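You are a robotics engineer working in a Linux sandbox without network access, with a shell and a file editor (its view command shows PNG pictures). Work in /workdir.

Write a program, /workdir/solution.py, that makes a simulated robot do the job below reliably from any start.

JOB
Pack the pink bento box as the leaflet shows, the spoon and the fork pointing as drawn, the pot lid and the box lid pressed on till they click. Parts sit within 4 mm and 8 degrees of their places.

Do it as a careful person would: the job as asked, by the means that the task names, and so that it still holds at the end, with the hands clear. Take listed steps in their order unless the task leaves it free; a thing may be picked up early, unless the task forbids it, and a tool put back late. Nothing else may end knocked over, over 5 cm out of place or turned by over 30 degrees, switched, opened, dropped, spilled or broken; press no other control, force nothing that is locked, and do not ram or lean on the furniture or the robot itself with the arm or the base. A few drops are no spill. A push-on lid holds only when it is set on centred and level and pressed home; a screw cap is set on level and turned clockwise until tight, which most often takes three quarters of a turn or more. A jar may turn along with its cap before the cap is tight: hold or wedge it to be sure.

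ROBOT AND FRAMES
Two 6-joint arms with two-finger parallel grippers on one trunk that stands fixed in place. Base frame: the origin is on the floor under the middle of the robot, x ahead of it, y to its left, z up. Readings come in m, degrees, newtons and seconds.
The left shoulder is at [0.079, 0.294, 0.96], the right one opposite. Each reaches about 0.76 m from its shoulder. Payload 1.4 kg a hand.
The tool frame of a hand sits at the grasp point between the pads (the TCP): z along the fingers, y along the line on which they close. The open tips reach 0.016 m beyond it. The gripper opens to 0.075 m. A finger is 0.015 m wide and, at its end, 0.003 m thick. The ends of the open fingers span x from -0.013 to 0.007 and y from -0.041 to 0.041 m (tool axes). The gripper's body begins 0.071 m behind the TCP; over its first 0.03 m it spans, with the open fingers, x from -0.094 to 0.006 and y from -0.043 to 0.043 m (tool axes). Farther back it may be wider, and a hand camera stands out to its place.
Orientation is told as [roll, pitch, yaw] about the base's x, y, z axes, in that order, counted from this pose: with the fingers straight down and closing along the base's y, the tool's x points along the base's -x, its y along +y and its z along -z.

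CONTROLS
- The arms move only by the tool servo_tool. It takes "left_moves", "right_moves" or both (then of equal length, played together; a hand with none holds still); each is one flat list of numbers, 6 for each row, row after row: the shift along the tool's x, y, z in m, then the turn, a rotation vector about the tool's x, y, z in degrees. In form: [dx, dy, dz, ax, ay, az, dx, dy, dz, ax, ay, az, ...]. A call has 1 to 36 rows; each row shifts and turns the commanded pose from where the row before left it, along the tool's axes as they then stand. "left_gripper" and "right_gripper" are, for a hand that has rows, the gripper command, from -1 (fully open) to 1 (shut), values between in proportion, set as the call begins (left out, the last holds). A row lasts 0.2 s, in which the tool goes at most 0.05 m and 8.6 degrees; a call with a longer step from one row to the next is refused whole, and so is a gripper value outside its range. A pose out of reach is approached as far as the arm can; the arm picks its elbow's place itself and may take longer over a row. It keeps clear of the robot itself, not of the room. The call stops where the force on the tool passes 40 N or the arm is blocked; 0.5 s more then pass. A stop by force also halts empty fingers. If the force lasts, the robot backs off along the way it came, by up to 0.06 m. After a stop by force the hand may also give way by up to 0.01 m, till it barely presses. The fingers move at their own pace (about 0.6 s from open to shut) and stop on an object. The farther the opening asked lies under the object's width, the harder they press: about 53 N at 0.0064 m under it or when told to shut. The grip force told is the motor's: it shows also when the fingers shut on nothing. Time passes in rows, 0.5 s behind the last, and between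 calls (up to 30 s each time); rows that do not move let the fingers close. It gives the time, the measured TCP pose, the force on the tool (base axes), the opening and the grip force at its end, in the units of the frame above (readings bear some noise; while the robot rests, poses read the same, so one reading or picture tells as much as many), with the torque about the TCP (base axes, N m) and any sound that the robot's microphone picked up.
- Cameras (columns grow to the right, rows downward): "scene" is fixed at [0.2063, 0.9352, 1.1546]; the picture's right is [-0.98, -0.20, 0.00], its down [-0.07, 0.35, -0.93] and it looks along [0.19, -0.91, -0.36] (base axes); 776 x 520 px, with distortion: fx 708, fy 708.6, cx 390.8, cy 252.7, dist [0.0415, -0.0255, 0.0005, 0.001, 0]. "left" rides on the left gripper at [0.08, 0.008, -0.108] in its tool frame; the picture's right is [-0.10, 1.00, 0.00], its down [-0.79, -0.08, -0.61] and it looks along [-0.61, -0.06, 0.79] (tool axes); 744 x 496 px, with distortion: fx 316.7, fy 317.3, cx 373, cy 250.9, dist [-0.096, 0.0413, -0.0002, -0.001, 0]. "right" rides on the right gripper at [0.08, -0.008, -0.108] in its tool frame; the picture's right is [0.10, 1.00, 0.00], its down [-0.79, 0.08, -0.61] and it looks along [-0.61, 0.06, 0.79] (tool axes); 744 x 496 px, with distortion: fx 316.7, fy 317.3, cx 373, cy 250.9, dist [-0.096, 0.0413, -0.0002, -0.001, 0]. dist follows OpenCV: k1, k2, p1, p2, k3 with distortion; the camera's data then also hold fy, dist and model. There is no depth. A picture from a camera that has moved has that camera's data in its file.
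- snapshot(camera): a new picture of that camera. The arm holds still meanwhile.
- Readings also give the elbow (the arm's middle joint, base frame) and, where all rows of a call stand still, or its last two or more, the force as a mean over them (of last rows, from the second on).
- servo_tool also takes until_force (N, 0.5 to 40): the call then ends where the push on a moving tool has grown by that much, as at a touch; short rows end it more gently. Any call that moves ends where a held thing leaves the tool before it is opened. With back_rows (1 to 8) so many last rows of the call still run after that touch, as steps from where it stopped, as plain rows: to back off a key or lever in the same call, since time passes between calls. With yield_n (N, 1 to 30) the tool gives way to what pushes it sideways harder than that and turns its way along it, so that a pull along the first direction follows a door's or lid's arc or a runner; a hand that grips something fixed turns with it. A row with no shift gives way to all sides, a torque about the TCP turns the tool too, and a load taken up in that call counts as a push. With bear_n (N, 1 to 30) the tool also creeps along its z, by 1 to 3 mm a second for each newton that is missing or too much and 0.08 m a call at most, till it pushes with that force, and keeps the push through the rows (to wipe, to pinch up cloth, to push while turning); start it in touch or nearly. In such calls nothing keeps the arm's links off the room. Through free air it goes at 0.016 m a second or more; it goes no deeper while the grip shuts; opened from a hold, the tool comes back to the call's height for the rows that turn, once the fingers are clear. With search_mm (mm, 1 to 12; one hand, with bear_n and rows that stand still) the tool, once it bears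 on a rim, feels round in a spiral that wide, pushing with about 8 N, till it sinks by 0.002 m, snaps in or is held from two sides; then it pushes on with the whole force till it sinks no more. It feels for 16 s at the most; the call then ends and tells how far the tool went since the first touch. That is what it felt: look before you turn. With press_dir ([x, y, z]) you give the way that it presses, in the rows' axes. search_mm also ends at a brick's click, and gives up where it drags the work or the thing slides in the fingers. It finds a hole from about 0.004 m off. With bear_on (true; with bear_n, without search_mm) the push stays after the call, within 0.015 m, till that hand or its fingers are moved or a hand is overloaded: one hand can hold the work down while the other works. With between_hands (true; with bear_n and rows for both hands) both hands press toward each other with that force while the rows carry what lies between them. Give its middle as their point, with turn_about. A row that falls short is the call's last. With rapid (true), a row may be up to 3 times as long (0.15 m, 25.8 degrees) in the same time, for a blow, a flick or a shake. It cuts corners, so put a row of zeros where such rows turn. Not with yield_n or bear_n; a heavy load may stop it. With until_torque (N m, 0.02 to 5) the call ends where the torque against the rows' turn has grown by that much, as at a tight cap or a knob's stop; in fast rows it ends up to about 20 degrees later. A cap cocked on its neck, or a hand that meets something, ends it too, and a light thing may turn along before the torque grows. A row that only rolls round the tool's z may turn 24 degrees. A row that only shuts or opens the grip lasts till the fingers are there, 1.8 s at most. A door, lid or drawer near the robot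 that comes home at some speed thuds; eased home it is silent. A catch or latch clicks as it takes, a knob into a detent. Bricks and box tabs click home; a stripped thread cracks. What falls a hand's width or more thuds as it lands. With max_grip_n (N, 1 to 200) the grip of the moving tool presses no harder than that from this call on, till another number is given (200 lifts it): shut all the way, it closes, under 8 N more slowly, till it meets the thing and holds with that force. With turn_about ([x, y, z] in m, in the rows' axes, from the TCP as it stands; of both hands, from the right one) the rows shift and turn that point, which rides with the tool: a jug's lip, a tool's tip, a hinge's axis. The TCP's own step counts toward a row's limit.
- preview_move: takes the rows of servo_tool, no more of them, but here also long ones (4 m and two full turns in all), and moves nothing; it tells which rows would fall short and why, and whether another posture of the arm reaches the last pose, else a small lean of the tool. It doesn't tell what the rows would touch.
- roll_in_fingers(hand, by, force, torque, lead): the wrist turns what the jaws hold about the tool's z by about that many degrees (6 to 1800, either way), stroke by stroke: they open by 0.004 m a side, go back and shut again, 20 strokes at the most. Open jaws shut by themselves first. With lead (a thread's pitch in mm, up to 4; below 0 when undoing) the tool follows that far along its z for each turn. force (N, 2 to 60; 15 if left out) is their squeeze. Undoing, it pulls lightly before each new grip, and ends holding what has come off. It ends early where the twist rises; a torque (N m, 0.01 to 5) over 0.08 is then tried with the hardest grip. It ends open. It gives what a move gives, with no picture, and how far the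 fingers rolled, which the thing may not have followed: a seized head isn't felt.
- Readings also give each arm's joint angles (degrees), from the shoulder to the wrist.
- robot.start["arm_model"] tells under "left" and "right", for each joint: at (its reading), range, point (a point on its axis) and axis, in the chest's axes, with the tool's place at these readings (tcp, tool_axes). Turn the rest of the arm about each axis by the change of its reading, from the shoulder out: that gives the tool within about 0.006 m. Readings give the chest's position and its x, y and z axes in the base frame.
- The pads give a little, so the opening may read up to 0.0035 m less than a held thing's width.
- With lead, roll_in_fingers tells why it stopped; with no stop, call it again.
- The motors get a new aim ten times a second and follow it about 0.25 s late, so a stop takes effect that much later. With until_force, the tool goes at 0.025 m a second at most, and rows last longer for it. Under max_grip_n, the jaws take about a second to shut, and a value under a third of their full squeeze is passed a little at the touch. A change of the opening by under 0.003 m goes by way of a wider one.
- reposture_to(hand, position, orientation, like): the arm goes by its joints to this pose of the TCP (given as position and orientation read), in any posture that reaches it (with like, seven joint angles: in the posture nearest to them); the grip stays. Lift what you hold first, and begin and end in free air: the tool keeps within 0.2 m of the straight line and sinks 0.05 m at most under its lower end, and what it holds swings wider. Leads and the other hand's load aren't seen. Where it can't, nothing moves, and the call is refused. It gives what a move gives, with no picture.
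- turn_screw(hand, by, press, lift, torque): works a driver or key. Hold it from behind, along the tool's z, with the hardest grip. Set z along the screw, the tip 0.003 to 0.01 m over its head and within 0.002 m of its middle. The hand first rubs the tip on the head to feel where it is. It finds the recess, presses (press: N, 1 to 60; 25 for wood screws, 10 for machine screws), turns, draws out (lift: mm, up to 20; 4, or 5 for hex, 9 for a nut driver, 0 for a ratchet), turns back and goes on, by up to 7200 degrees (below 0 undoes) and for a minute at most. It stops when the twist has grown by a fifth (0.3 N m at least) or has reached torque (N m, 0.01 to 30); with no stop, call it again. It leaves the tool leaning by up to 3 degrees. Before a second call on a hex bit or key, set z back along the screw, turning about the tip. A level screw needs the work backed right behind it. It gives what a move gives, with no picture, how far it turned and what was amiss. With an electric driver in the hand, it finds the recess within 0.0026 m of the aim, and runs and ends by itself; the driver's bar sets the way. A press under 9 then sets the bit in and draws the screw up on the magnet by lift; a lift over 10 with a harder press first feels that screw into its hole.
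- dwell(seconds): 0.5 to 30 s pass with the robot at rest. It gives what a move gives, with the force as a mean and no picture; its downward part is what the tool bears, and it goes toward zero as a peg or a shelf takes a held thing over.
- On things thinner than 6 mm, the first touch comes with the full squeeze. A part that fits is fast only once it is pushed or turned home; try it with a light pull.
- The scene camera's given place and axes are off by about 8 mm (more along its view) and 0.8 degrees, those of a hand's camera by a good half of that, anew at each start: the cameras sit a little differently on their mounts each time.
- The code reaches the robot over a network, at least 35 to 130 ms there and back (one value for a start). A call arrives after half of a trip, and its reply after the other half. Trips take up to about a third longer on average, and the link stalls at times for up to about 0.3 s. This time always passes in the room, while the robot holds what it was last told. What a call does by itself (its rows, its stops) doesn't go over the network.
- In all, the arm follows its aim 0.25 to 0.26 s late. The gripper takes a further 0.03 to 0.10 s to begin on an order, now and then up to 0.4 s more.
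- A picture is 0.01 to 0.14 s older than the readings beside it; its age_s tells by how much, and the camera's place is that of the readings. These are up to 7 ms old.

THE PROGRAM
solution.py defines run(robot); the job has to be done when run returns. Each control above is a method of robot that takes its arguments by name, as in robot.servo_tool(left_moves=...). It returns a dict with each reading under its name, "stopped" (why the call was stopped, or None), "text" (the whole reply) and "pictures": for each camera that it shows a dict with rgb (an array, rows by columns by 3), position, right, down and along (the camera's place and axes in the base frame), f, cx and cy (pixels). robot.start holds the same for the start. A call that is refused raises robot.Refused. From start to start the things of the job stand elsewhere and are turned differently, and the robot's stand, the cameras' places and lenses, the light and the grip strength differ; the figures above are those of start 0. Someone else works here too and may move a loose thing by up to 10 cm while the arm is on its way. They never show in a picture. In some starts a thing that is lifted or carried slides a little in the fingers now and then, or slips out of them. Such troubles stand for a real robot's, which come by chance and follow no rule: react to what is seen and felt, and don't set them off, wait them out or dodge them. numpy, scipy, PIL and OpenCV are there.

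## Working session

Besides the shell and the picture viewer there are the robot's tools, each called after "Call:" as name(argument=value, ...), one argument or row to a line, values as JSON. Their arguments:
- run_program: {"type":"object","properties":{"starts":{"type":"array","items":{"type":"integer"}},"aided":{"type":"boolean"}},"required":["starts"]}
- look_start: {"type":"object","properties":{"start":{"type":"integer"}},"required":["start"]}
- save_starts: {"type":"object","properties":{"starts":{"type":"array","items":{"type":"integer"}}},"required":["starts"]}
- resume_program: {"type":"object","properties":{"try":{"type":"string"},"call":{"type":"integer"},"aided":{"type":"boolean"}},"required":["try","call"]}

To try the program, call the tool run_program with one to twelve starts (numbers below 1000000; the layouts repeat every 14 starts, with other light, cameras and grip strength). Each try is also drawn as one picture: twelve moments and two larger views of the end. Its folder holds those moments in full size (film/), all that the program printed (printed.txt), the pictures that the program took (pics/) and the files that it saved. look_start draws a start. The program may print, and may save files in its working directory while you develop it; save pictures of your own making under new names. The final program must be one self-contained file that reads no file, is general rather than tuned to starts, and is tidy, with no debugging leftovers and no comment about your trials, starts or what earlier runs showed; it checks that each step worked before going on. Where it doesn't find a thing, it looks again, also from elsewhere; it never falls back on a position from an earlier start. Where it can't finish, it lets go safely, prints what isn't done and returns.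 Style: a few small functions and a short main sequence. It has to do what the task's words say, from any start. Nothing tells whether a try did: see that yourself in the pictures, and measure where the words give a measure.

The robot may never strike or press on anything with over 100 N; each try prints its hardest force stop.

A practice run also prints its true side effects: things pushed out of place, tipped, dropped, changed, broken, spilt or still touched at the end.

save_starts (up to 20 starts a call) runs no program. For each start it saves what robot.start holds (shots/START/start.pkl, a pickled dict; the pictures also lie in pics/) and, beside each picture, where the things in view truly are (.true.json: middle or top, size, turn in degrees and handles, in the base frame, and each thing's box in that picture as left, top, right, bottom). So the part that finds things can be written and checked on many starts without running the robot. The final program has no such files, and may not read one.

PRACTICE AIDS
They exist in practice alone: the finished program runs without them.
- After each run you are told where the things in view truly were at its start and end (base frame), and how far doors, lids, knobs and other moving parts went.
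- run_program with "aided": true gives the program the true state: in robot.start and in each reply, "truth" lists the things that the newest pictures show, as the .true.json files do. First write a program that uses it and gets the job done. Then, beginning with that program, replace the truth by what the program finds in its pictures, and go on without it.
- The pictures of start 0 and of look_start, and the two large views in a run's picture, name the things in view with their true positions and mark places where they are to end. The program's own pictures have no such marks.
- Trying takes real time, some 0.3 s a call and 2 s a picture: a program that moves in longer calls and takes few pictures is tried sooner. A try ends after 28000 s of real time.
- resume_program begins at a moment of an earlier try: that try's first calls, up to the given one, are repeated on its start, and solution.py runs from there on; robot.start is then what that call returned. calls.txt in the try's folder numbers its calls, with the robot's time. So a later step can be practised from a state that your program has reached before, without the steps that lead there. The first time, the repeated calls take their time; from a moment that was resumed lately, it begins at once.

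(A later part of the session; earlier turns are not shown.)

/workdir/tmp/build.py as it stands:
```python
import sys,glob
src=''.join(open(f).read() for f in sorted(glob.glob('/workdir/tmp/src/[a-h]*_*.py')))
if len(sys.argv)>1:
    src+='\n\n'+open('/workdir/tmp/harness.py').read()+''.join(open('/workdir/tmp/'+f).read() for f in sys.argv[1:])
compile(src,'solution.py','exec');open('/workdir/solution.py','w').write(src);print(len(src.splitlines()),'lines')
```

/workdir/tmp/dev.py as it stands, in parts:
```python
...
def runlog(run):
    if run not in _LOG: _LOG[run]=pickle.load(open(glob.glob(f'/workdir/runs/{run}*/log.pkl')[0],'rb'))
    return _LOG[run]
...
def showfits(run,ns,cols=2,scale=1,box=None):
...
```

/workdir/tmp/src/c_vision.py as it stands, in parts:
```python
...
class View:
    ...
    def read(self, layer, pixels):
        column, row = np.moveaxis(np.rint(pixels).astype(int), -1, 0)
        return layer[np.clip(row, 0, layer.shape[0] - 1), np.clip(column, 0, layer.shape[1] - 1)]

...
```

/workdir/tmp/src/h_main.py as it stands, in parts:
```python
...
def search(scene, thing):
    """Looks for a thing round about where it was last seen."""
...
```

```bash
cd /workdir/tmp; cat harness.py; cat rep.sh; cat dev.py; cat ed.py; cat x5.py; cat t2.py
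```

```text
import pickle, time, os, glob, traceback
np.set_printoptions(suppress=True,linewidth=200,precision=1,legacy='1.25')
NAME={'pink bento box':'box','long white divider':'long divider','short teal divider':'short divider','rice roll':'roll','white sauce pot':'pot','yellow fluted cup':'cup','green pot lid':'pot lid','cherry tomato':'tomato','cream cutlery deck':'deck','orange baby fork':'fork','blue baby spoon':'spoon','teal bento lid':'lid','blue tray':'blue tray','yellow tray':'yellow tray','bento box leaflet':'leaflet'}
def tpose(t): return frame(*t['centre'][:2],t['foot_top_z'][0],yaw=t['yaw'])
def e6(M): return step_of(M)*np.r_[[1e3]*3,[57.3]*3]
def p6(M): return np.r_[M[:3,3]*1e3,angles_of(M)]
def f1(v): return '['+' '.join(f'{x:.1f}' for x in v)+']'
def note(r): return ' '.join([r['stopped'] or '']+[l for l in r['text'].split('\n') if not l.startswith(('time','left','right','chest')) and l.strip()]).strip()
class Spy:
    def __init__(s,robot): s.r=robot;s.start=robot.start;s.n=s.last=0;s.calls=[];s.shots=[];s.truth=None;s.scene=None;s.Refused=robot.Refused
    def __getattr__(s,name):
        def call(**k):
            r=getattr(s.r,name)(**k);s.n+=1
            if name!='snapshot':
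                s.last=s.n
                if note(r): print(f'   [{s.n}] !!',note(r)[:300])
            s.calls.append((s.n,name,k,{a:b for a,b in r.items() if a!='pictures'}))
            if name=='snapshot':
                s.truth=r.get('truth');p=dict(r['pictures'][k['camera']]);p['rgb']=cv2.imencode('.png',np.asarray(p['rgb'],'u1'))[1]
                s.shots.append(dict(n=s.n,cam=k['camera'],pic=p,truth=s.truth,**dump(s.scene)));s.shots[-1]['read']={a:b for a,b in s.shots[-1]['read'].items()}
            return r
        return call
def dump(sc): return dict(read={k:v for k,v in sc.arms[0].state.items() if k not in('pictures','truth')},arms=[(a.mount,a.errors,a.gains) for a in sc.arms],trail=[a.trail.copy() for a in sc.arms],things=[(t.name,t.pose.copy()) for t in sc.things])
def restore(sc,d):
    for a,(m,e,g) in zip(sc.arms,d['arms']): a.mount,a.errors,a.gains=m,e,g
    sc.things=[Thing(n,p) for n,p in d['things']]
    for a,t in zip(sc.arms,d.get('trail',[])): a.trail=t
def finish(spy): pickle.dump(dict(calls=spy.calls,shots=spy.shots,end=dump(spy.scene)),open('log.pkl','wb'))
def compare(sc,T):
    out=[]
    for th in sc.things:
        c=[t for t in T if NAME.get(t['name'])==th.name]
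        if not c: out.append(f'{th.name} ?');continue
        t=min(c,key=lambda t:norm(th.pose[:2,3]-t['centre'][:2]));e=e6(inv(tpose(t))@th.pose)
        if norm(e[:2])>6 or abs(wrap(e[5],360 if th.name=='box' else th.kind.period or 1))>5: out.append(f"{th.name} {norm(e[:2]):.0f}"+(f"/{wrap(e[5],360 if th.name=='box' else th.kind.period):.0f}" if th.kind.period else ''))
    print('STOCK',len(sc.things),', '.join(out))
def tr(name,near=None):
    c=[t for t in SPY.truth or [] if NAME.get(t['name'])==name]
    if not c: return None
    return min(c,key=lambda t:norm(np.array(t['centre'][:2])-(near[:2,3] if near is not None else 0)))
def rel(name,near,place):
    t,b=tr(name,near),tr('box')
    if not t or not b: return '?'
    M=inv(tpose(b))@tpose(t);return f"{f1((M-place)[:3,3]*1e3)} yaw {wrap(yaw_of(M)-yaw_of(place),KINDS[name].period or 1e-9):.1f} tilt {t['tilt']}"
def terr(th):
    t=tr(th.name,th.pose)
    if not t: return '?'
    return f"{f1(e6(inv(like(tpose(t),th.pose,th.kind.period))@th.pose))} tilt {t['tilt']}"
def cp(tag,**extra):
    d=dump(SPY.scene);d['extra']=extra;d['n']=SPY.last;pickle.dump(d,open(f'cp_{SPY.last}.pkl','wb'));print(f'== {tag} call {SPY.last} t={d["read"]["time"]:.0f} cpu={time.process_time():.0f}')
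def begin(robot):
    global SPY
    cv2.setNumThreads(1)
    SPY=Spy(robot);sc=SPY.scene=Scene(SPY)
    if robot.start['time']>0:
        for f in sorted(glob.glob('/workdir/runs/*/cp_*.pkl'),reverse=True)[:3000]:
            d=pickle.load(open(f,'rb'))
            if abs(d['read']['time']-robot.start['time'])<3 and all(norm(np.array(d['read'][k])-robot.start[k])<.002 for k in('left_position','right_position')):
                restore(sc,d);SPY.n=SPY.last=d['n'];print('resumed',f,d['read']['time'],robot.start['time']);return sc,d['extra']
        raise SystemExit('no checkpoint')
    return sc,None
_refit,_fit,_plan,_pick=refit,fit,plan,pick
LASTFITS=[]
def fit(view,edges,guess,*a):
    f=_fit(view,edges,guess,*a);LASTFITS.append((guess,f));del LASTFITS[:-6];return f
def refit(scene,view,thing,covariance,guess=None,reach=12):
    f=_refit(scene,view,thing,covariance,guess,reach);g=thing.pose if guess is None else guess
    print(f"   [{SPY.n}] fit {thing.name} {f.score:.2f}/{f.seen:.2f} moved {f1(e6(inv(g)@f.pose))} true {terr(Thing(thing.name,f.pose))}")
    SPY.shots[-1].setdefault('fits',[]).append((thing.name,g,tuple(f),dump(scene)['things']));return f
def plan(scene,thing,goal):
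    m,stop=_plan(scene,thing,goal);g=goal if stop is None else stop
    if m.cost<np.inf:
        a=m.pick.arm;A,B=thing.pose@m.pick.turn@m.pick.grasp,g@m.place.turn@m.place.grasp
        print(f"  plan {thing.name} {a.name} {m.pick.cost:.1f} {p6(A).round()} b{a.posture(A).bend:.0f} -> {m.place.cost:.1f} {p6(B).round()} b{a.posture(B).bend:.0f}",'STOP' if stop is not None else '')
    return m,stop
def pick(scene,thing,way):
    h=_pick(scene,thing,way);print(f"   [{SPY.n}] gripped w {way.arm.opening*1e3:.1f} slid {f1(e6(h@way.grasp))}");return h
def sc_(c,tag): a=c.arm;print(f"   [{SPY.n}] {tag} off {f1(c.offset)} F {f1(a.reading('contact_force'))} w {a.opening*1e3:.1f}")
_go,_look,_release=Carry.go,Carry.look,Carry.release
def go(c,touching=False,push=0,**o): r=_go(c,touching,push,**o);sc_(c,'go'+'T'*touching+(f' P{push}' if push else '')+' '+' '.join(f'{k[0] if k!="yaw" else k}{v:.1f}' for k,v in o.items()));return r
def look(c,*a,**k):
    h=c.held;LASTFITS.clear();v=_look(c,*a,**k);(g,f),(_,s)=LASTFITS[:2]
    SPY.shots[-1].setdefault('fits',[]).insert(0,(c.thing.name,c.thing.pose,(c.thing.pose,f.score,f.seen,None),dump(c.scene)['things']))
    sc_(c,f'look {f.score:.2f}/{f.seen:.2f} {f1(e6(inv(g)@f.pose))} slid {s.score:.2f} true '+(rel(c.thing.name,c.thing.pose,c.place) if c.box else terr(c.thing)));return v
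def release(c):
    if c.box and c.thing.name in WATCH: c.arm.shoot();sc_(c,'before release true '+rel(c.thing.name,c.goal,c.place))
    _release(c)
WATCH=['roll','pot','cup','tomato']
Carry.go,Carry.look,Carry.release=go,look,release
def run(robot):
    sc,ex=begin(robot)
    try:
        if ex is None:
            survey(sc);compare(sc,[t for s in SPY.shots for t in s['truth'] or []]);ex=dict(i=-1,packed=[]);cp('surveyed',**ex)
        if ex['i']<0: station_box(sc)
        packed={sc.things[k]:place_of(STEPS[j]) for j,k in enumerate(ex['packed'])}
        for i in range(max(ex['i'],0),LAST+1):
            cp(f'step {i} {STEPS[i].name if i<14 else ""}',i=i,packed=[sc.things.index(t) for t in packed])
            if i==LAST: break
            ok=pack(sc,STEPS[i],packed);th=list(packed)[-1];print('  END',th.name,ok,rel(th.name,th.pose,place_of(STEPS[i])))
    except Exception: print('FAIL',traceback.format_exc()[-700:])
    finally: finish(SPY)
#!/bin/bash
# summary of runs
for r in "$@"; do for d in /workdir/runs/${r}_*; do echo "# $(basename $d)"; grep -a -E "STOCK|END|FAIL|Trouble|Error|^the |!!|STOP" $d/printed.txt | cut -c1-150 | sed 's/ yaw 0.0 tilt 0//; s/  END //; s/ True / /' | tr '\n' ';' ; grep -a "^==" $d/printed.txt | tail -1; done; done
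import sys,pickle,glob,time
sys.path.insert(0,'/workdir/tmp')
for f in sorted(glob.glob('/workdir/tmp/src/[a-h]*_*.py')): exec(compile(open(f).read(),f,'exec'))
cv2.setNumThreads(1)
np.set_printoptions(suppress=True,linewidth=180,precision=2,legacy='1.25')
def tool_of(read,h): return frame(*read[h+'_position'],*read[h+'_orientation'])@DOWNWARD
def crop(v,pose,edges,size=300,label='',others=(),pad=1.15):
    u=v.project(apply(pose,np.vstack([e.corners for e in edges]))).clip([0,0],[744,496]);c=(u.min(0)+u.max(0))/2;w=max((u.max(0)-u.min(0)).max()*pad+16,50);sc=size/w
    im=cv2.warpAffine(np.clip(v.rgb,0,255).astype('u1'),np.array([[sc,0,size/2-c[0]*sc],[0,sc,size/2-c[1]*sc]]),(size,size),flags=cv2.INTER_CUBIC)
    for e in edges:
        P=edge_marks(v,pose,e,2,others)[0]
        for u in (v.project(apply(pose,P))-c)*sc+size/2: cv2.circle(im,(int(u[0]*8),int(u[1]*8)),6,(0,255,0) if e.colour not in('green','teal') else (255,0,255),-1,cv2.LINE_AA,3)
    im=np.ascontiguousarray(im[::-1,::-1]);cv2.putText(im,label,(3,14),0,.45,(0,0,0),3);cv2.putText(im,label,(3,14),0,.45,(255,255,255),1);return im
def sheet(ims,cols,f='/workdir/tmp/m0.png'):
    ims=list(ims)+[np.zeros_like(ims[0])]*(-len(ims)%cols)
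    cv2.imwrite(f,np.vstack([np.hstack(ims[i:i+cols]) for i in range(0,len(ims),cols)])[...,::-1])
def tpose(t): return frame(*t['centre'][:2],t['foot_top_z'][0],yaw=t['yaw'])
def e6(M): return step_of(M)*np.r_[[1e3]*3,[57.3]*3]
def hsv(c): return cv2.cvtColor(np.array(c,'f4').reshape(1,-1,3)/255,cv2.COLOR_RGB2HSV)[0]
_LOG={}
def load(s,run='010'):
    if (s,run) not in _LOG: _LOG[s,run]=pickle.load(open(f'/workdir/runs/{run}_start{s}/log.pkl','rb'))
    return _LOG[s,run]
def mkarms():
    A=[Arm(None,h,{}) for h in('left','right')];A[0].other,A[1].other=A[1],A[0];return A
def mkshot(A,l): 
    if l['pic']['rgb'].ndim<3: l['pic']['rgb']=cv2.imdecode(l['pic']['rgb'],1)
    return Shot([a for a in A if a.name==l['cam']][0],l['pic'],{a:(tool_of(l['read'],a.name),l['read'][a.name+'_gripper_width']) for a in A})
NAME={'pink bento box':'box','long white divider':'long divider','short teal divider':'short divider','rice roll':'roll','white sauce pot':'pot','yellow fluted cup':'cup','green pot lid':'pot lid','cherry tomato':'tomato','cream cutlery deck':'deck','orange baby fork':'fork','blue baby spoon':'spoon','teal bento lid':'lid','blue tray':'blue tray','yellow tray':'yellow tray','bento box leaflet':'leaflet'}
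def calarms(s):
    A=mkarms()
    for a,(m,e,g) in zip(A,pickle.load(open(f'/workdir/tmp/arms{s}.pkl','rb'))): a.mount,a.errors,a.gains=m,e,g
    return A
def rectify(v,M,xs,ys,sc=5):
    U,V=np.meshgrid(np.arange(*xs,1/sc),np.arange(ys[1],ys[0],-1/sc));uv=v.project(apply(M,np.stack([U,V,0*U],-1)*MM)).astype('f4')
    im=cv2.remap(np.clip(v.rgb,0,255).astype('u1'),uv,None,cv2.INTER_CUBIC)
    for x in range(xs[0]//10*10,xs[1],10):
        for y in range(ys[0]//10*10,ys[1],10): cv2.circle(im,(int((x-xs[0])*sc),int((ys[1]-y)*sc)),1 if x and y else 2,(255,0,0),-1)
    return im
class R0: start={}
def truth_scene(s):
    import json
    sc=Scene(R0);T={}
    for f in glob.glob(f'/workdir/shots/{s}/pics/*.true.json')+glob.glob(f'/workdir/shots/{s}/*.true.json'):
        d=json.load(open(f))
        for t in (d if isinstance(d,list) else d.get('things',d)): T[NAME[t['name']],tuple(t['centre'])]=t
    sc.things=[Thing(k[0],tpose(t)) for k,t in sorted(T.items())]
    sh=sc.named('short divider')[0].pose
    if not sc.named('blue tray'): sc.things.append(Thing('blue tray',frame(sh[0,3]-.115,sh[1,3]+.068,TABLE,yaw=90)))
    if not sc.named('yellow tray'): sc.things.append(Thing('yellow tray',frame(sh[0,3]-.115,sh[1,3]-.462,TABLE,yaw=90)))
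    return sc
def runlog(run):
    if run not in _LOG: _LOG[run]=pickle.load(open(glob.glob(f'/workdir/runs/{run}*/log.pkl')[0],'rb'))
    return _LOG[run]
def replay(run,n):
    l=[s for s in runlog(run)['shots'] if s['n']==n][0];sc=Scene(R0)
    for a,(m,e,g) in zip(sc.arms,l['arms']): a.mount,a.errors,a.gains=m,e,g
    sc.arms[0].state.update(l['read']);sc.things=[Thing(n,p) for n,p in l['things']];shot=mkshot(sc.arms,l)
    return sc,shot.arm,shot.arm.view(shot),l
def overlay(v,items,scale=1):
    im=cv2.resize(np.clip(v.rgb,0,255).astype('u1'),None,fx=scale,fy=scale,interpolation=cv2.INTER_CUBIC)
    for pose,edges,others in items:
        for e in edges:
            for u in (v.project(apply(pose,edge_marks(v,pose,e,2,others)[0]))+.5)*scale-.5: cv2.circle(im,(int(u[0]*8),int(u[1]*8)),5,(0,255,0) if e.colour not in('green','teal') else (255,0,255),-1,cv2.LINE_AA,3)
    return np.ascontiguousarray(im[::-1,::-1])
def showfits(run,ns,cols=2,scale=1,box=None):
    ims=[]
    for n in ns:
        sc,a,v,l=replay(run,n);items=[]
        for name,g,f,things in l.get('fits',[])[:2]:
            oth=[np.concatenate([FAR_AWAY]+[Thing(m,p).solids() for m,p in things if not(m==name and norm(p[:3,3]-g[:3,3])<.02)])];items.append((f[0],KINDS[name].edges,oth))
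        im=overlay(v,items,scale)
        if box: im=np.ascontiguousarray(im[int(box[1]*scale):int(box[3]*scale),int(box[0]*scale):int(box[2]*scale)])
        cv2.putText(im,f"{n} "+' '.join(f'{x[0]} {x[2][1]:.2f}' for x in l.get('fits',[])[:2]),(5,20),0,.6,(255,255,255),2);ims.append(im)
    sheet(ims,cols)
COL={'box':(240,130,160),'lid':(60,180,160),'deck':(230,220,170),'blue tray':(60,110,220),'yellow tray':(230,200,40),'leaflet':(255,255,255),'roll':(20,20,20),'pot':(250,250,250),'cup':(255,230,0),'pot lid':(40,160,40),'tomato':(230,20,20),'fork':(255,130,0),'spoon':(40,170,255),'long divider':(255,255,255),'short divider':(0,150,130)}
def topdown(sc,extra=(),label='',k=380):
    im=np.full((int(.85*k),int(1.3*k),3),130,'u1');px=lambda P:np.c_[(.65-P[:,1])*k,(.95-P[:,0])*k]
    for x in np.arange(.2,.9,.1): cv2.line(im,*px(np.array([[x,-.7],[x,.7]])).astype(int).tolist(),(115,115,115))
    for t in sorted(sc.things,key=lambda t:-t.kind.size[0]):
        cv2.fillConvexPoly(im,cv2.convexHull((px(t.corners())*16).astype('i4')),COL[t.name],cv2.LINE_AA,4)
    for n,p in extra: cv2.polylines(im,[cv2.convexHull((px(Thing(n,p).corners())*16).astype('i4'))],True,(255,0,0),1,cv2.LINE_AA,4)
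    cv2.putText(im,label,(4,16),0,.6,(0,0,0),2);return im
def sub(f,a,b,count=1):
    f='/workdir/tmp/'+(f if '/' in f or not f[1:3].count('_') else 'src/'+f)
    s=open(f).read();assert a in s,(f,a);assert count!=1 or s.count(a)==1,('many',f,a);open(f,'w').write(s.replace(a,b))
def between(f,a,b,new):
    f='/workdir/tmp/'+(f if '/' in f or not f[1:3].count('_') else 'src/'+f)
    s=open(f).read();i=s.index(a);j=s.index(b,i+1) if b else len(s);open(f,'w').write(s[:i]+new+s[j:])
LAST=14
from dev import *
PL=[('long divider',frame(z=.003,yaw=90)),('short divider',frame(.0433,0,.003))]+[('roll',frame(x*MM,y*MM,.005)) for x in(-22.4,-63.4) for y in(27.4,-27.4)]+[('pot',frame(.0433,.0283,.004)),('cup',frame(.0433,-.0283,.004)),('pot lid',frame(.0433,.0283,.018)),('tomato',frame(.0433,-.0283,.012)),('deck',frame(z=.039)),('fork',frame(0,-.03,.042)),('spoon',frame(0,.03,.042)),('lid',frame(z=.05))]
def d(sc,th,pose,w):
    if w.turn is None: return 'none'
    tool=pose@w.turn@w.grasp;hand=apply(tool,hand_points(w.opening))
    return f"{w.cost:4.1f} {angles_of(tool).round().astype(int)} tw{yaw_of(w.turn) if th.kind.period else 0:.0f} sl{w.arm.slack(tool):.0f} rm{gap(sc.solids(pose[:3,3],.2,th),hand).min()*1e3:.0f}"
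for s in map(int,sys.argv[1:]):
    sc=truth_scene(s);t0=T0=time.time();box=sc.box
    P=free_pose(sc,box,[180,165,195,150,210],(.43,0));print('layout',s,'box to',P[:2,3],round(yaw_of(P)),round(time.time()-t0))
    done=[]
    for name,pl in [('box',None)]+PL:
        th=[t for t in sc.named(name) if t not in done][0];goal=P if pl is None else box.pose@pl
        for k in range(3):
            t0=time.time();m,stop=plan(sc,th,goal);g=goal if stop is None else stop
            if m.cost>4.5 or stop is not None or k: print(f"  {name} {m.pick.arm.name[0]} | {d(sc,th,th.pose,m.pick)} | {d(sc,th,g,m.place)} | {'' if stop is None else (stop[:2,3],round(yaw_of(stop)))} {time.time()-t0:.0f}s",flush=True)
            th.pose=g
            if stop is None: break
        done.append(th)
    print('  total',round(time.time()-T0))
```

```bash
cd /workdir/tmp; python build.py x5.py; sed -n '/== step 2 /,/== step 6 /p' /workdir/runs/019_start16/printed.txt | cut -c1-170 | head -100
```

```text
1369 lines
== step 2 roll call 125 t=197 cpu=103
  plan roll right 0.8 [586. -79. 778.  21.  25.   0.] b36 -> 5.2 [430. -85. 783.  -9.  25.  -1.] b89 
   [129] fit roll 0.78/1.00 moved [2.3 1.9 -0.1 -0.2 0.7 -1.7] true [0.0 0.4 -0.1 -0.2 0.7 0.0] tilt 0
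   [133] fit roll 0.82/1.00 moved [0.4 0.2 -0.4 -0.1 0.6 -1.7] true [0.4 0.6 -0.5 -0.3 1.4 0.0] tilt 0
   [136] gripped w 33.0 slid [3.2 0.0 2.4 0.0 0.3 0.0]
   [140] fit box 0.82/0.47 moved [-2.2 -0.9 1.2 -0.7 0.3 -0.0] true [-0.0 -1.7 1.7 -0.2 -0.1 -0.1] tilt 0
   [140] look 0.15/0.96 [0.4 -0.1 0.1 0.0 -0.1 -0.0] slid 0.40 true [6.9 0.9 65.0] yaw 0.0 tilt 2 off [-3.2 4.4 50.6 -1.6 -20.3 0.2] F [-1.3 -0.5 0.5] w 33.0
   [141] go z64.0 off [0.1 1.2 60.9 0.0 -0.2 -0.2] F [1.9 1.7 -0.7] w 33.0
   [142] go z44.5 off [2.4 1.9 39.7 0.7 -0.6 0.1] F [-0.6 -0.3 0.0] w 33.0
   [143] go z25.0 off [-2.2 -2.9 28.9 -0.5 0.5 0.1] F [-1.5 -0.7 5.6] w 33.5
   [144] fit box 0.69/0.75 moved [-2.2 -1.7 0.8 -0.3 -0.1 -0.2] true [-1.2 -2.4 2.5 -0.5 -0.2 -0.2] tilt 0
   [144] look 0.38/0.83 [0.1 -0.2 -1.3 0.1 0.3 0.0] slid 0.37 true [19.8 -4.4 32.0] yaw 0.0 tilt 19 off [-0.0 -1.4 28.3 -0.3 0.6 0.2] F [-1.5 -0.7 5.6] w 33.5
   [145] go z17.0 off [-7.1 -1.2 26.7 -0.6 1.9 -0.4] F [-3.1 -3.0 5.7] w 33.6
   [146] go z10.0 off [-10.4 -3.5 23.5 -0.6 3.0 -0.6] F [-1.0 -0.5 7.7] w 33.6
   [147] go z5.0 off [-13.6 -1.8 19.9 -0.8 3.1 -1.0] F [0.6 -1.6 8.0] w 33.7
   [148] goT z0.0 off [3.9 0.2 -10.0 0.2 -1.1 0.5] F [-0.3 -1.6 9.5] w 33.6
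   [149] before release true [-0.4 -4.2 -5.0] yaw 0.0 tilt 41 off [3.9 0.2 -10.0 0.2 -1.1 0.5] F [-0.3 -1.6 9.5] w 33.6
   [155] fit box 0.42/0.72 moved [10.6 21.4 -0.8 -0.1 -0.2 -5.2] true [-34.9 0.7 1.5 -0.6 -0.5 -0.5] tilt 0
   [155] fit box 0.91/0.62 moved [0.8 3.0 0.5 -0.4 0.4 -4.3] true [-0.7 -1.3 3.0 -0.4 0.4 -0.3] tilt 0
   [155] fit roll 0.25/1.00 moved [-3.7 -6.3 0.1 0.0 -0.0 -0.0] true [-2.8 1.1 7.0 0.4 -0.4 0.0] tilt 35
  END roll False [-0.2 -5.9 -4.0] yaw 0.0 tilt 35
== step 3 roll call 154 t=241 cpu=107
  plan roll left 1.6 [584.  30. 778. -48.  30.   0.] b33 -> 6.0 [389. -51. 785.   6.  30.  -0.] b71 
   [158] fit roll 0.69/1.00 moved [-0.2 -1.3 -0.3 0.1 0.2 -0.2] true [-2.0 -2.3 -0.3 0.1 0.2 -0.0] tilt 0
   [162] fit roll 0.74/1.00 moved [-0.0 -0.5 -0.4 0.7 0.6 1.2] true [-2.1 -2.7 -0.6 0.9 0.8 -0.0] tilt 0
   [165] gripped w 32.9 slid [1.6 0.0 -0.4 0.0 0.3 0.0]
   [169] fit box 0.94/0.43 moved [2.1 -0.5 -0.9 0.4 0.2 0.0] true [2.7 0.9 2.0 0.8 -0.2 -0.3] tilt 0
   [169] look 0.66/0.94 [-0.1 0.1 -2.9 0.2 -0.4 -0.1] slid 0.45 true [-0.9 2.7 75.0] yaw -0.0 tilt 2 off [-0.8 3.4 76.6 0.4 0.4 -0.8] F [-1.7 2.1 0.3] w 32.9
   [170] go z64.0 off [-0.7 1.3 67.0 0.2 0.3 0.1] F [0.7 -1.3 -0.2] w 32.9
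   [171] go z44.5 off [0.6 0.0 46.6 -0.1 -0.1 0.2] F [0.0 -1.9 0.8] w 32.9
   [172] go z25.0 off [0.0 1.5 24.9 0.0 0.2 -0.3] F [1.2 -0.7 1.2] w 32.9
   [173] fit box 0.92/0.35 moved [0.2 -0.6 0.4 -0.5 0.1 0.1] true [2.9 0.2 2.4 0.3 -0.1 -0.2] tilt 0
   [173] look 0.55/0.74 [-0.6 0.0 -2.4 0.2 -0.6 -0.1] slid 0.44 true [-0.9 1.7 23.0] yaw -0.0 tilt 1 off [-1.0 1.8 24.1 0.6 0.4 -0.3] F [1.2 -0.7 1.2] w 32.9
   [174] go z17.0 off [0.3 -0.4 16.1 -0.0 -0.1 -0.0] F [-1.3 1.9 0.0] w 32.9
   [175] go z10.0 off [-0.5 1.9 12.2 0.3 0.1 -0.1] F [-0.4 -0.4 1.2] w 32.9
   [176] go z5.0 off [0.1 0.3 4.4 0.2 0.1 0.0] F [-1.6 2.3 1.1] w 32.9
   [177] goT z0.0 off [0.2 -1.2 0.2 -0.1 -0.1 0.1] F [-0.9 2.1 1.7] w 32.9
   [178] before release true [0.3 -1.2 0.0] yaw 0.0 tilt 0 off [0.2 -1.2 0.2 -0.1 -0.1 0.1] F [-0.9 2.1 1.7] w 32.9
   [184] fit box 0.89/0.86 moved [1.2 -1.5 -1.5 0.6 -0.2 -0.3] true [4.0 0.7 0.8 0.9 -0.3 -0.6] tilt 0
   [184] fit roll 0.66/0.76 moved [-0.2 0.5 -0.1 -0.2 -0.1 0.2] true [3.3 0.6 0.2 0.6 -0.5 -0.0] tilt 0
  END roll True [0.2 0.8 0.0] yaw 0.0 tilt 0
== step 4 roll call 183 t=285 cpu=113
  plan roll left 0.5 [438. 186. 782.  -1.  35.   0.] b114 -> 3.1 [ 422. -102.  783.  -25.   35.   -1.] b66 
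   [186] fit roll 0.79/1.00 moved [0.6 0.4 1.7 0.0 0.6 0.8] true [0.8 1.7 1.7 0.0 0.6 -0.0] tilt 0
   [190] fit roll 0.82/1.00 moved [-1.8 -1.8 0.7 0.0 -0.1 -0.4] true [-1.1 -0.1 2.4 0.1 0.5 -0.0] tilt 0
   [193] gripped w 33.0 slid [1.3 0.0 -0.4 0.0 -0.0 0.0]
   [197] fit box 0.98/0.38 moved [-2.7 -0.4 1.1 -0.3 0.0 0.4] true [1.3 0.3 1.9 0.6 -0.3 -0.1] tilt 0
   [197] look 0.56/0.95 [-0.1 0.1 -0.4 -0.1 -0.1 0.0] slid 0.57 true [0.3 0.3 70.0] yaw 0.0 tilt 1 off [1.9 0.3 71.8 0.2 -0.0 -0.6] F [1.5 -0.8 0.4] w 33.0
   [198] go z64.0 off [0.3 -1.1 62.5 -0.2 -0.1 -0.0] F [0.2 0.0 -0.3] w 33.0
   [199] go z44.5 off [0.4 -0.1 46.4 0.2 0.1 0.0] F [-0.5 -0.3 1.2] w 33.0
   [200] go z25.0 off [-0.6 0.2 23.9 -0.0 0.0 -0.1] F [0.5 -0.3 0.5] w 33.0
   [201] fit box 0.85/0.42 moved [2.3 -1.0 0.3 -0.8 0.2 -0.1] true [3.6 -0.7 2.2 -0.3 -0.1 -0.2] tilt 0
   [201] look 0.52/0.95 [-0.2 0.1 -0.1 -0.0 0.2 0.0] slid 0.38 true [-1.7 1.1 23.0] yaw 0.0 tilt 0 off [-3.1 0.8 23.6 0.7 -0.5 0.0] F [0.5 -0.3 0.5] w 33.0
   [202] go z17.0 off [-2.0 -0.8 17.0 0.0 -0.0 0.2] F [2.5 -1.3 -0.1] w 33.0
   [203] go z10.0 off [0.2 -0.8 9.4 0.0 -0.0 0.1] F [0.5 -0.5 -0.9] w 33.0
   [204] go z5.0 off [1.1 -2.3 1.9 -0.5 -0.5 0.0] F [-2.0 2.1 -0.5] w 33.0
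   [205] goT z0.0 off [-1.8 1.8 2.6 0.4 0.3 -0.1] F [0.3 0.8 0.1] w 33.0
   [206] before release true [-2.7 0.1 1.0] yaw 0.0 tilt 1 off [-1.8 1.8 2.6 0.4 0.3 -0.1] F [0.3 0.8 0.1] w 33.0
   [212] fit box 0.87/0.87 moved [0.3 1.6 -0.8 1.0 -0.2 -0.5] true [3.9 0.9 1.4 0.7 -0.3 -0.7] tilt 0
   [212] fit roll 0.61/0.99 moved [-3.3 0.5 -0.1 -0.2 -0.2 -0.4] true [3.5 2.1 1.4 0.5 -0.5 -0.0] tilt 0
  END roll False [-2.7 0.1 0.0] yaw 0.0 tilt 0
== step 5 roll call 211 t=323 cpu=117
  plan roll left 0.5 [488. 275. 782.  40.  35.   0.] b98 -> 3.4 [426. -53. 783.  15.  34.  -1.] b61 
   [214] fit roll 0.81/1.00 moved [-0.8 0.9 0.1 -0.2 0.6 0.6] true [0.8 2.4 0.1 -0.2 0.6 0.0] tilt 0
   [218] fit roll 0.80/1.00 moved [-1.2 -3.0 0.3 -0.3 0.5 -0.9] true [-0.5 -0.6 0.4 -0.5 1.1 0.0] tilt 0
   [221] gripped w 32.8 slid [-1.7 0.0 -1.4 0.0 -0.3 0.0]
   [225] fit box 0.95/0.39 moved [-0.8 -0.6 -0.1 -0.2 0.3 0.2] true [3.1 0.3 1.3 0.6 0.0 -0.4] tilt 0
   [225] look 0.59/0.93 [1.5 0.2 -1.5 -0.0 -0.2 -0.0] slid 0.44 true [2.1 1.1 70.0] yaw 0.0 tilt 1 off [2.2 1.7 70.6 0.0 -0.3 -0.7] F [-0.8 2.2 -0.1] w 32.8
   [226] go z64.0 off [0.1 -0.2 63.4 -0.1 0.1 0.0] F [-2.2 3.1 0.8] w 32.8
   [227] go z44.5 off [-0.4 -0.8 44.5 -0.4 -0.1 0.1] F [-1.3 1.9 0.1] w 32.8
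   [228] go z25.0 off [-0.0 -0.5 25.0 -0.3 0.1 0.0] F [0.3 0.0 1.1] w 32.8
   [229] fit box 0.84/0.41 moved [0.5 -1.6 0.3 0.3 -0.2 -0.1] true [3.6 -1.3 1.5 0.9 -0.2 -0.5] tilt 0
   [229] look 0.46/0.94 [1.4 0.2 -1.3 0.1 0.0 -0.1] slid 0.41 true [0.2 -0.1 24.0] yaw 0.0 tilt 1 off [-0.5 1.2 24.9 -0.4 0.1 0.2] F [0.3 0.0 1.1] w 32.8
   [230] go z17.0 off [-0.0 -0.1 17.3 0.1 0.0 -0.1] F [1.6 -2.7 -0.4] w 32.8
   [231] go z10.0 off [-0.8 1.3 12.4 0.5 0.4 -0.1] F [-0.1 -0.4 1.6] w 32.8
   [232] go z5.0 off [0.2 -0.7 4.1 -0.1 -0.1 -0.0] F [-3.2 3.6 0.1] w 32.8
   [233] goT z0.0 off [0.8 -0.6 0.9 -0.3 -0.2 0.1] F [-0.8 0.7 2.7] w 32.8
   [234] before release true [1.2 -1.0 0.0] yaw 0.0 tilt 0 off [0.8 -0.6 0.9 -0.3 -0.2 0.1] F [-0.8 0.7 2.7] w 32.8
   [240] fit box 0.88/0.86 moved [-0.2 -1.9 -0.3 -0.0 -0.1 2.3] true [4.1 1.7 1.2 0.9 -0.3 -0.3] tilt 0
   [240] fit roll 0.71/0.93 moved [-0.9 3.6 -0.1 -0.2 -0.2 0.6] true [2.9 1.4 0.4 0.6 -0.6 -0.0] tilt 0
  END roll False [0.2 4.2 0.0] yaw 0.0 tilt 0
== step 6 pot call 239 t=363 cpu=122
```

View /workdir/start0/pics/000_scene.png

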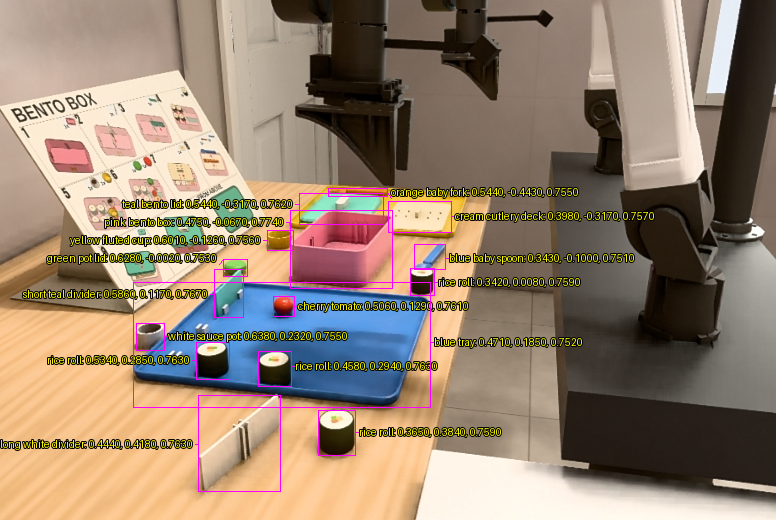

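```bash
cd /workdir/tmp; export OMP_NUM_THREADS=1 OPENBLAS_NUM_THREADS=1; cat > q1.py <<'E'
from dev import *
showfits('019_start16',[140,144,229,234,240,201],cols=2,scale=1)
L=runlog('019_start16')
for n,name,k,r in L['calls']:
    if 230<=n<=238 and name!='snapshot':
        print(n,np.array(r['left_position'])*1e3,r['left_orientation'],r['left_contact_force'],r['left_gripper_width'],r['left_gripper_force'],k.get('left_gripper'),len(k['left_moves'])//6)
E
python q1.py
```

```text
230 [429.9 -54.8 800.7] [-0.7, -35.9, 15.6] [1.6, -2.7, -0.4] 0.0328 11.7 None 2
231 [430.4 -56.1 795.8] [-1.3, -36.1, 16.0] [-0.1, -0.4, 1.6] 0.0328 12.6 None 2
232 [429.8 -54.6 787.6] [-0.4, -35.8, 15.5] [-3.2, 3.6, 0.1] 0.0328 13.0 None 2
233 [429.2 -54.8 784.4] [-0.2, -35.8, 15.5] [-0.8, 0.7, 2.7] 0.0328 12.7 None 2
235 [429.3 -54.7 784.8] [-0.3, -35.8, 15.5] [-1.2, 0.9, 0.0] 0.0328 12.7 None 2
236 [429.3 -54.8 784.9] [-0.3, -35.8, 15.6] [-0.3, 1.0, 0.1] 0.0381 0.0 -0.01333333333333342 2
237 [428.4 -52.9 800.3] [0.2, -35.7, 15.3] [0.7, 0.3, -0.3] 0.0381 0.1 None 4
238 [428.4 -53.6 841.4] [-0.3, -35.8, 15.5] [-0.1, 1.2, -0.7] 0.0381 0.0 None 2
```

View /workdir/tmp/m0.png

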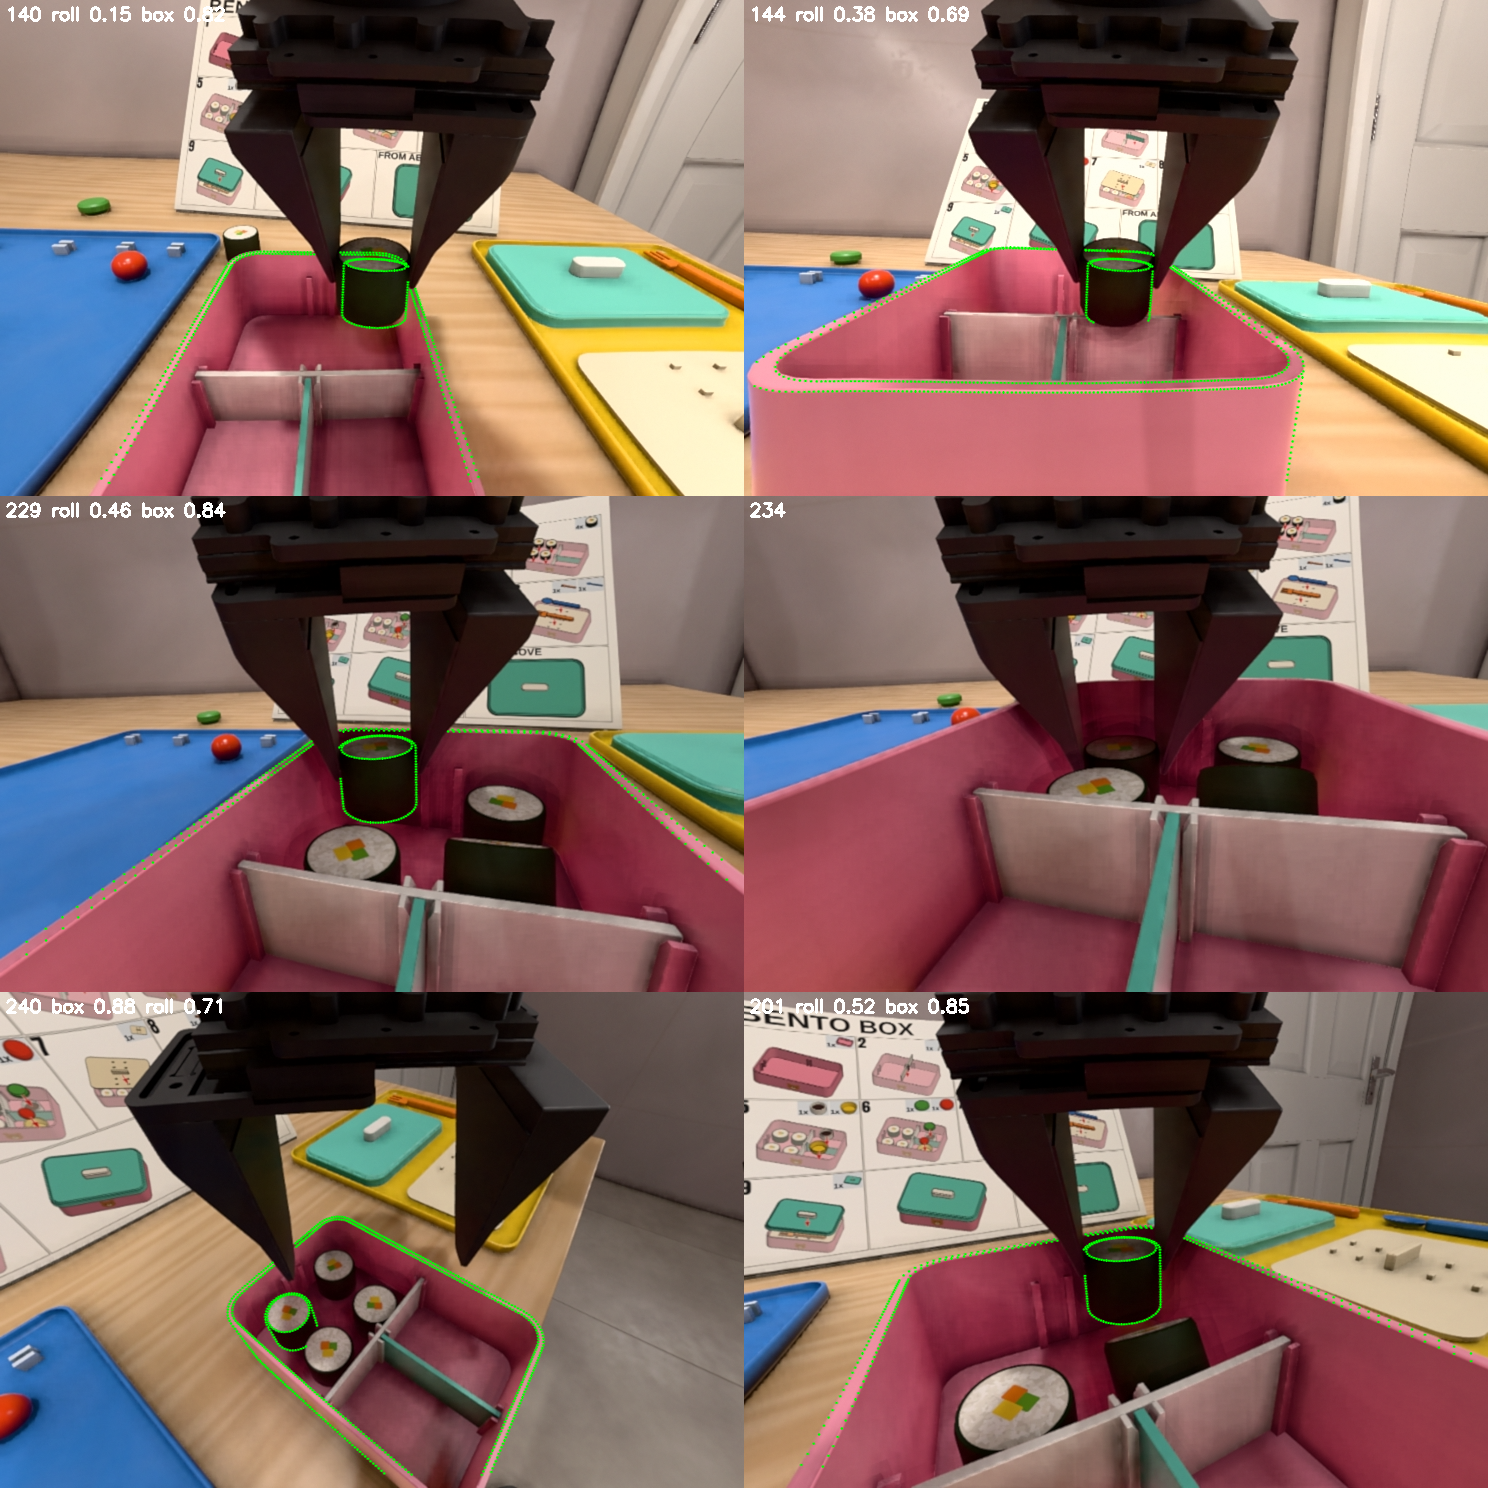

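```bash
cd /workdir/tmp; export OMP_NUM_THREADS=1 OPENBLAS_NUM_THREADS=1; grep -a -B3 "END" /workdir/runs/019_start19/printed.txt | grep -a -v "^--" | grep -a -v " go" | cut -c1-150 | tail -48; cat > q1.py <<'E'
from dev import *
L=runlog('019_start19')
import re
txt=open('/workdir/runs/019_start19/printed.txt').read().split('\n')
ns=[int(re.search(r'\[(\d+)\]',txt[i-1]).group(1)) for i,l in enumerate(txt) if 'END' in l]
print(ns);print(L['shots'][-1]['truth'][0])
showfits('019_start19',[ns[i] for i in (0,1,7,9,12,13)],cols=2,scale=1)
E
python q1.py
```

```text
   [146] fit long divider 0.45/0.92 moved [-9.9 -0.3 -0.1 0.2 0.1 -0.1] true [-9.3 -8.0 -3.7 -0.5 -0.3 0.2] tilt 0
  END long divider False [1.0 -1.0 0.0] yaw 0.0 tilt 0
   [195] fit box 0.83/0.94 moved [5.1 -8.7 -2.4 -0.1 -0.5 0.9] true [6.7 -1.4 -3.4 0.4 -0.7 0.6] tilt 0
   [195] fit short divider 0.64/1.00 moved [1.2 -0.0 -0.0 0.1 -0.0 -0.6] true [7.1 -2.2 -2.9 0.5 -0.7 -0.0] tilt 0
  END short divider True [0.7 1.2 0.0] yaw 0.0 tilt 0
   [217] before release true [0.9 -1.0 0.0] yaw 0.0 tilt 0 off [0.3 0.0 1.1 -0.1 0.1 0.0] F [0.1 1.4 1.0] w 32.7
   [223] fit box 0.82/0.95 moved [2.3 -1.9 -0.6 0.6 0.1 -0.8] true [6.9 -1.4 -3.7 0.4 -0.8 0.5] tilt 0
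   [223] fit roll 0.62/0.79 moved [0.7 -3.6 -0.1 -0.3 -0.1 -0.7] true [6.9 -1.8 -3.9 0.1 -0.9 -0.0] tilt 0
  END roll False [0.4 -3.4 0.0] yaw 0.0 tilt 0
   [245] before release true [-0.1 0.8 1.0] yaw -0.0 tilt 1 off [-1.0 0.1 1.3 0.1 0.2 0.0] F [-0.8 -0.2 1.4] w 32.6
   [251] fit box 0.83/0.95 moved [3.0 -10.0 -0.8 -0.1 -0.1 1.2] true [8.2 -0.3 -3.4 0.4 -0.7 -0.3] tilt 0
   [251] fit roll 0.65/0.81 moved [-0.7 4.7 -0.1 -0.1 -0.3 -0.1] true [7.7 0.4 -4.0 0.3 -1.0 -0.0] tilt 0
  END roll False [-0.4 4.2 0.0] yaw -0.0 tilt 0
   [282] before release true [-1.7 0.9 0.0] yaw 0.0 tilt 1 off [-0.9 0.9 1.2 0.2 0.1 0.0] F [0.4 -1.9 1.4] w 33.4
   [288] fit box 0.82/0.96 moved [7.3 -1.5 -1.0 0.1 -0.2 -0.7] true [8.7 0.8 -4.1 0.5 -0.8 0.1] tilt 0
   [288] fit roll 0.65/0.95 moved [-2.4 0.3 -0.0 -0.3 -0.2 0.8] true [9.3 -0.0 -4.8 0.2 -1.0 -0.0] tilt 0
  END roll True [-3.1 0.8 0.0] yaw 0.0 tilt 0
   [310] before release true [-0.6 -0.4 0.0] yaw 0.0 tilt 0 off [-0.4 1.5 2.0 0.0 0.1 -0.2] F [-0.1 -1.3 3.9] w 32.9
   [316] fit box 0.83/0.96 moved [4.4 -1.2 1.0 0.3 0.1 1.0] true [8.1 -0.1 -3.7 0.4 -0.8 0.1] tilt 0
   [316] fit roll 0.67/0.83 moved [-0.9 -0.4 -0.1 -0.2 -0.2 0.5] true [7.8 -0.3 -4.9 0.2 -1.0 0.0] tilt 0
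  END roll True [-0.6 -0.4 0.0] yaw -0.0 tilt 0
   [338] before release true [-0.3 -1.8 1.0] yaw 0.0 tilt 2 off [-0.1 1.0 0.6 -0.1 0.3 0.0] F [0.9 -0.8 0.5] w 30.9
   [344] fit box 0.84/0.96 moved [3.2 -7.5 -2.1 -0.0 0.0 0.4] true [7.0 -2.3 -4.1 0.2 -0.8 0.3] tilt 0
   [344] fit pot 0.88/0.83 moved [0.7 -2.1 0.1 0.2 0.1 -0.5] true [7.8 -2.4 -3.3 0.4 -0.7 0.0] tilt 0
  END pot True [-0.3 -1.8 0.0] yaw -0.0 tilt 0
   [392] before release true [0.8 2.7 2.0] yaw 0.0 tilt 1 off [0.1 1.3 0.4 0.2 -0.3 -0.3] F [0.2 -0.9 1.2] w 42.7
   [398] fit box 0.84/0.73 moved [11.3 7.7 -1.2 0.4 -0.1 -0.5] true [2.9 0.9 -5.4 0.3 -0.7 -0.3] tilt 0
   [398] fit cup 0.98/0.79 moved [1.4 3.4 -0.2 0.1 -0.1 -0.1] true [3.3 0.3 -5.1 0.3 -0.8 0.0] tilt 0
  END cup False [0.9 3.7 0.0] yaw -0.0 tilt 0
   [426] fit box 0.84/0.96 moved [1.0 -6.7 -4.2 0.1 0.3 0.5] true [5.0 -1.4 -6.2 0.5 -0.7 0.4] tilt 0
   [426] fit pot lid 0.85/0.78 moved [2.4 -4.6 -0.1 -0.0 -0.0 -0.1] true [5.5 -2.0 -6.6 0.4 -0.7 0.0] tilt 0
  END pot lid False [1.6 -3.9 1.0] yaw -0.0 tilt 0
   [457] before release true [-0.1 4.8 7.0] yaw 0.0 tilt 2 off [-2.9 4.4 6.4 1.0 0.7 0.0] F [-0.7 -1.8 3.2] w 25.3
   [463] fit box 0.82/0.96 moved [9.5 -13.0 -3.0 -0.5 -0.4 -0.1] true [7.7 -1.7 -4.0 0.6 -0.7 0.1] tilt 0
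   [463] fit tomato 0.39/1.00 moved [-0.2 3.0 -0.0 -0.0 -0.0 -0.2] true [8.1 -5.3 -1.7 0.6 -0.7 -0.0] tilt 0
  END tomato False [-0.7 6.6 -2.0] yaw 0.0 tilt 0
   [517] fit box 0.95/0.78 moved [-3.9 6.8 -0.6 0.0 -0.3 0.5] true [2.6 -0.9 -4.5 0.6 -1.0 -0.4] tilt 0
   [517] fit deck 0.52/0.81 moved [-0.9 -1.3 -0.3 0.7 0.4 -0.2] true [0.0 -2.5 -5.8 1.3 -0.6 -0.6] tilt 0
  END deck True [1.0 -0.0 1.0] yaw 0.0 tilt 0
   [557] fit box 0.94/0.73 moved [6.0 7.7 0.5 -0.3 -0.1 -0.3] true [2.4 -0.2 -4.7 0.6 -0.9 -0.7] tilt 0
   [557] fit fork 0.57/0.97 moved [2.9 -0.1 -0.2 0.0 -0.1 -0.1] true [1.4 -0.6 -7.1 0.6 -1.0 -0.8] tilt 0
  END fork True [3.0 -0.1 2.0] yaw 0.0 tilt 0
   [586] fit box 0.95/0.73 moved [11.5 5.7 -0.9 0.8 -0.4 0.1] true [4.5 -1.6 -5.0 0.5 -1.0 -0.3] tilt 0
   [586] fit spoon 0.82/0.88 moved [-0.2 -0.3 0.0 -0.4 0.4 0.6] true [1.6 -2.1 -6.7 0.1 -0.6 0.3] tilt 0
  END spoon True [2.0 -0.1 2.0] yaw 0.0 tilt 0
   [614] fit box 0.00/0.25 moved [0.0 0.0 0.0 -0.0 -0.0 -0.0] true [4.5 -0.6 -5.0 0.5 -1.0 -0.3] tilt 0
   [614] fit lid 0.98/0.82 moved [-2.5 0.1 1.0 -0.5 0.3 0.2] true [1.2 -0.8 -5.1 -0.1 -0.7 -0.0] tilt 0
  END lid True [0.0 0.0 1.0] yaw 0.0 tilt 0
[146, 195, 223, 251, 288, 316, 344, 398, 426, 463, 517, 557, 586, 614]
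{'name': 'pink bento box', 'centre': [0.427, -0.06, 0.774], 'size': [0.176, 0.116, 0.058], 'yaw': -178.0, 'tilt': 0, 'foot_top_z': [0.745, 0.803]}
```

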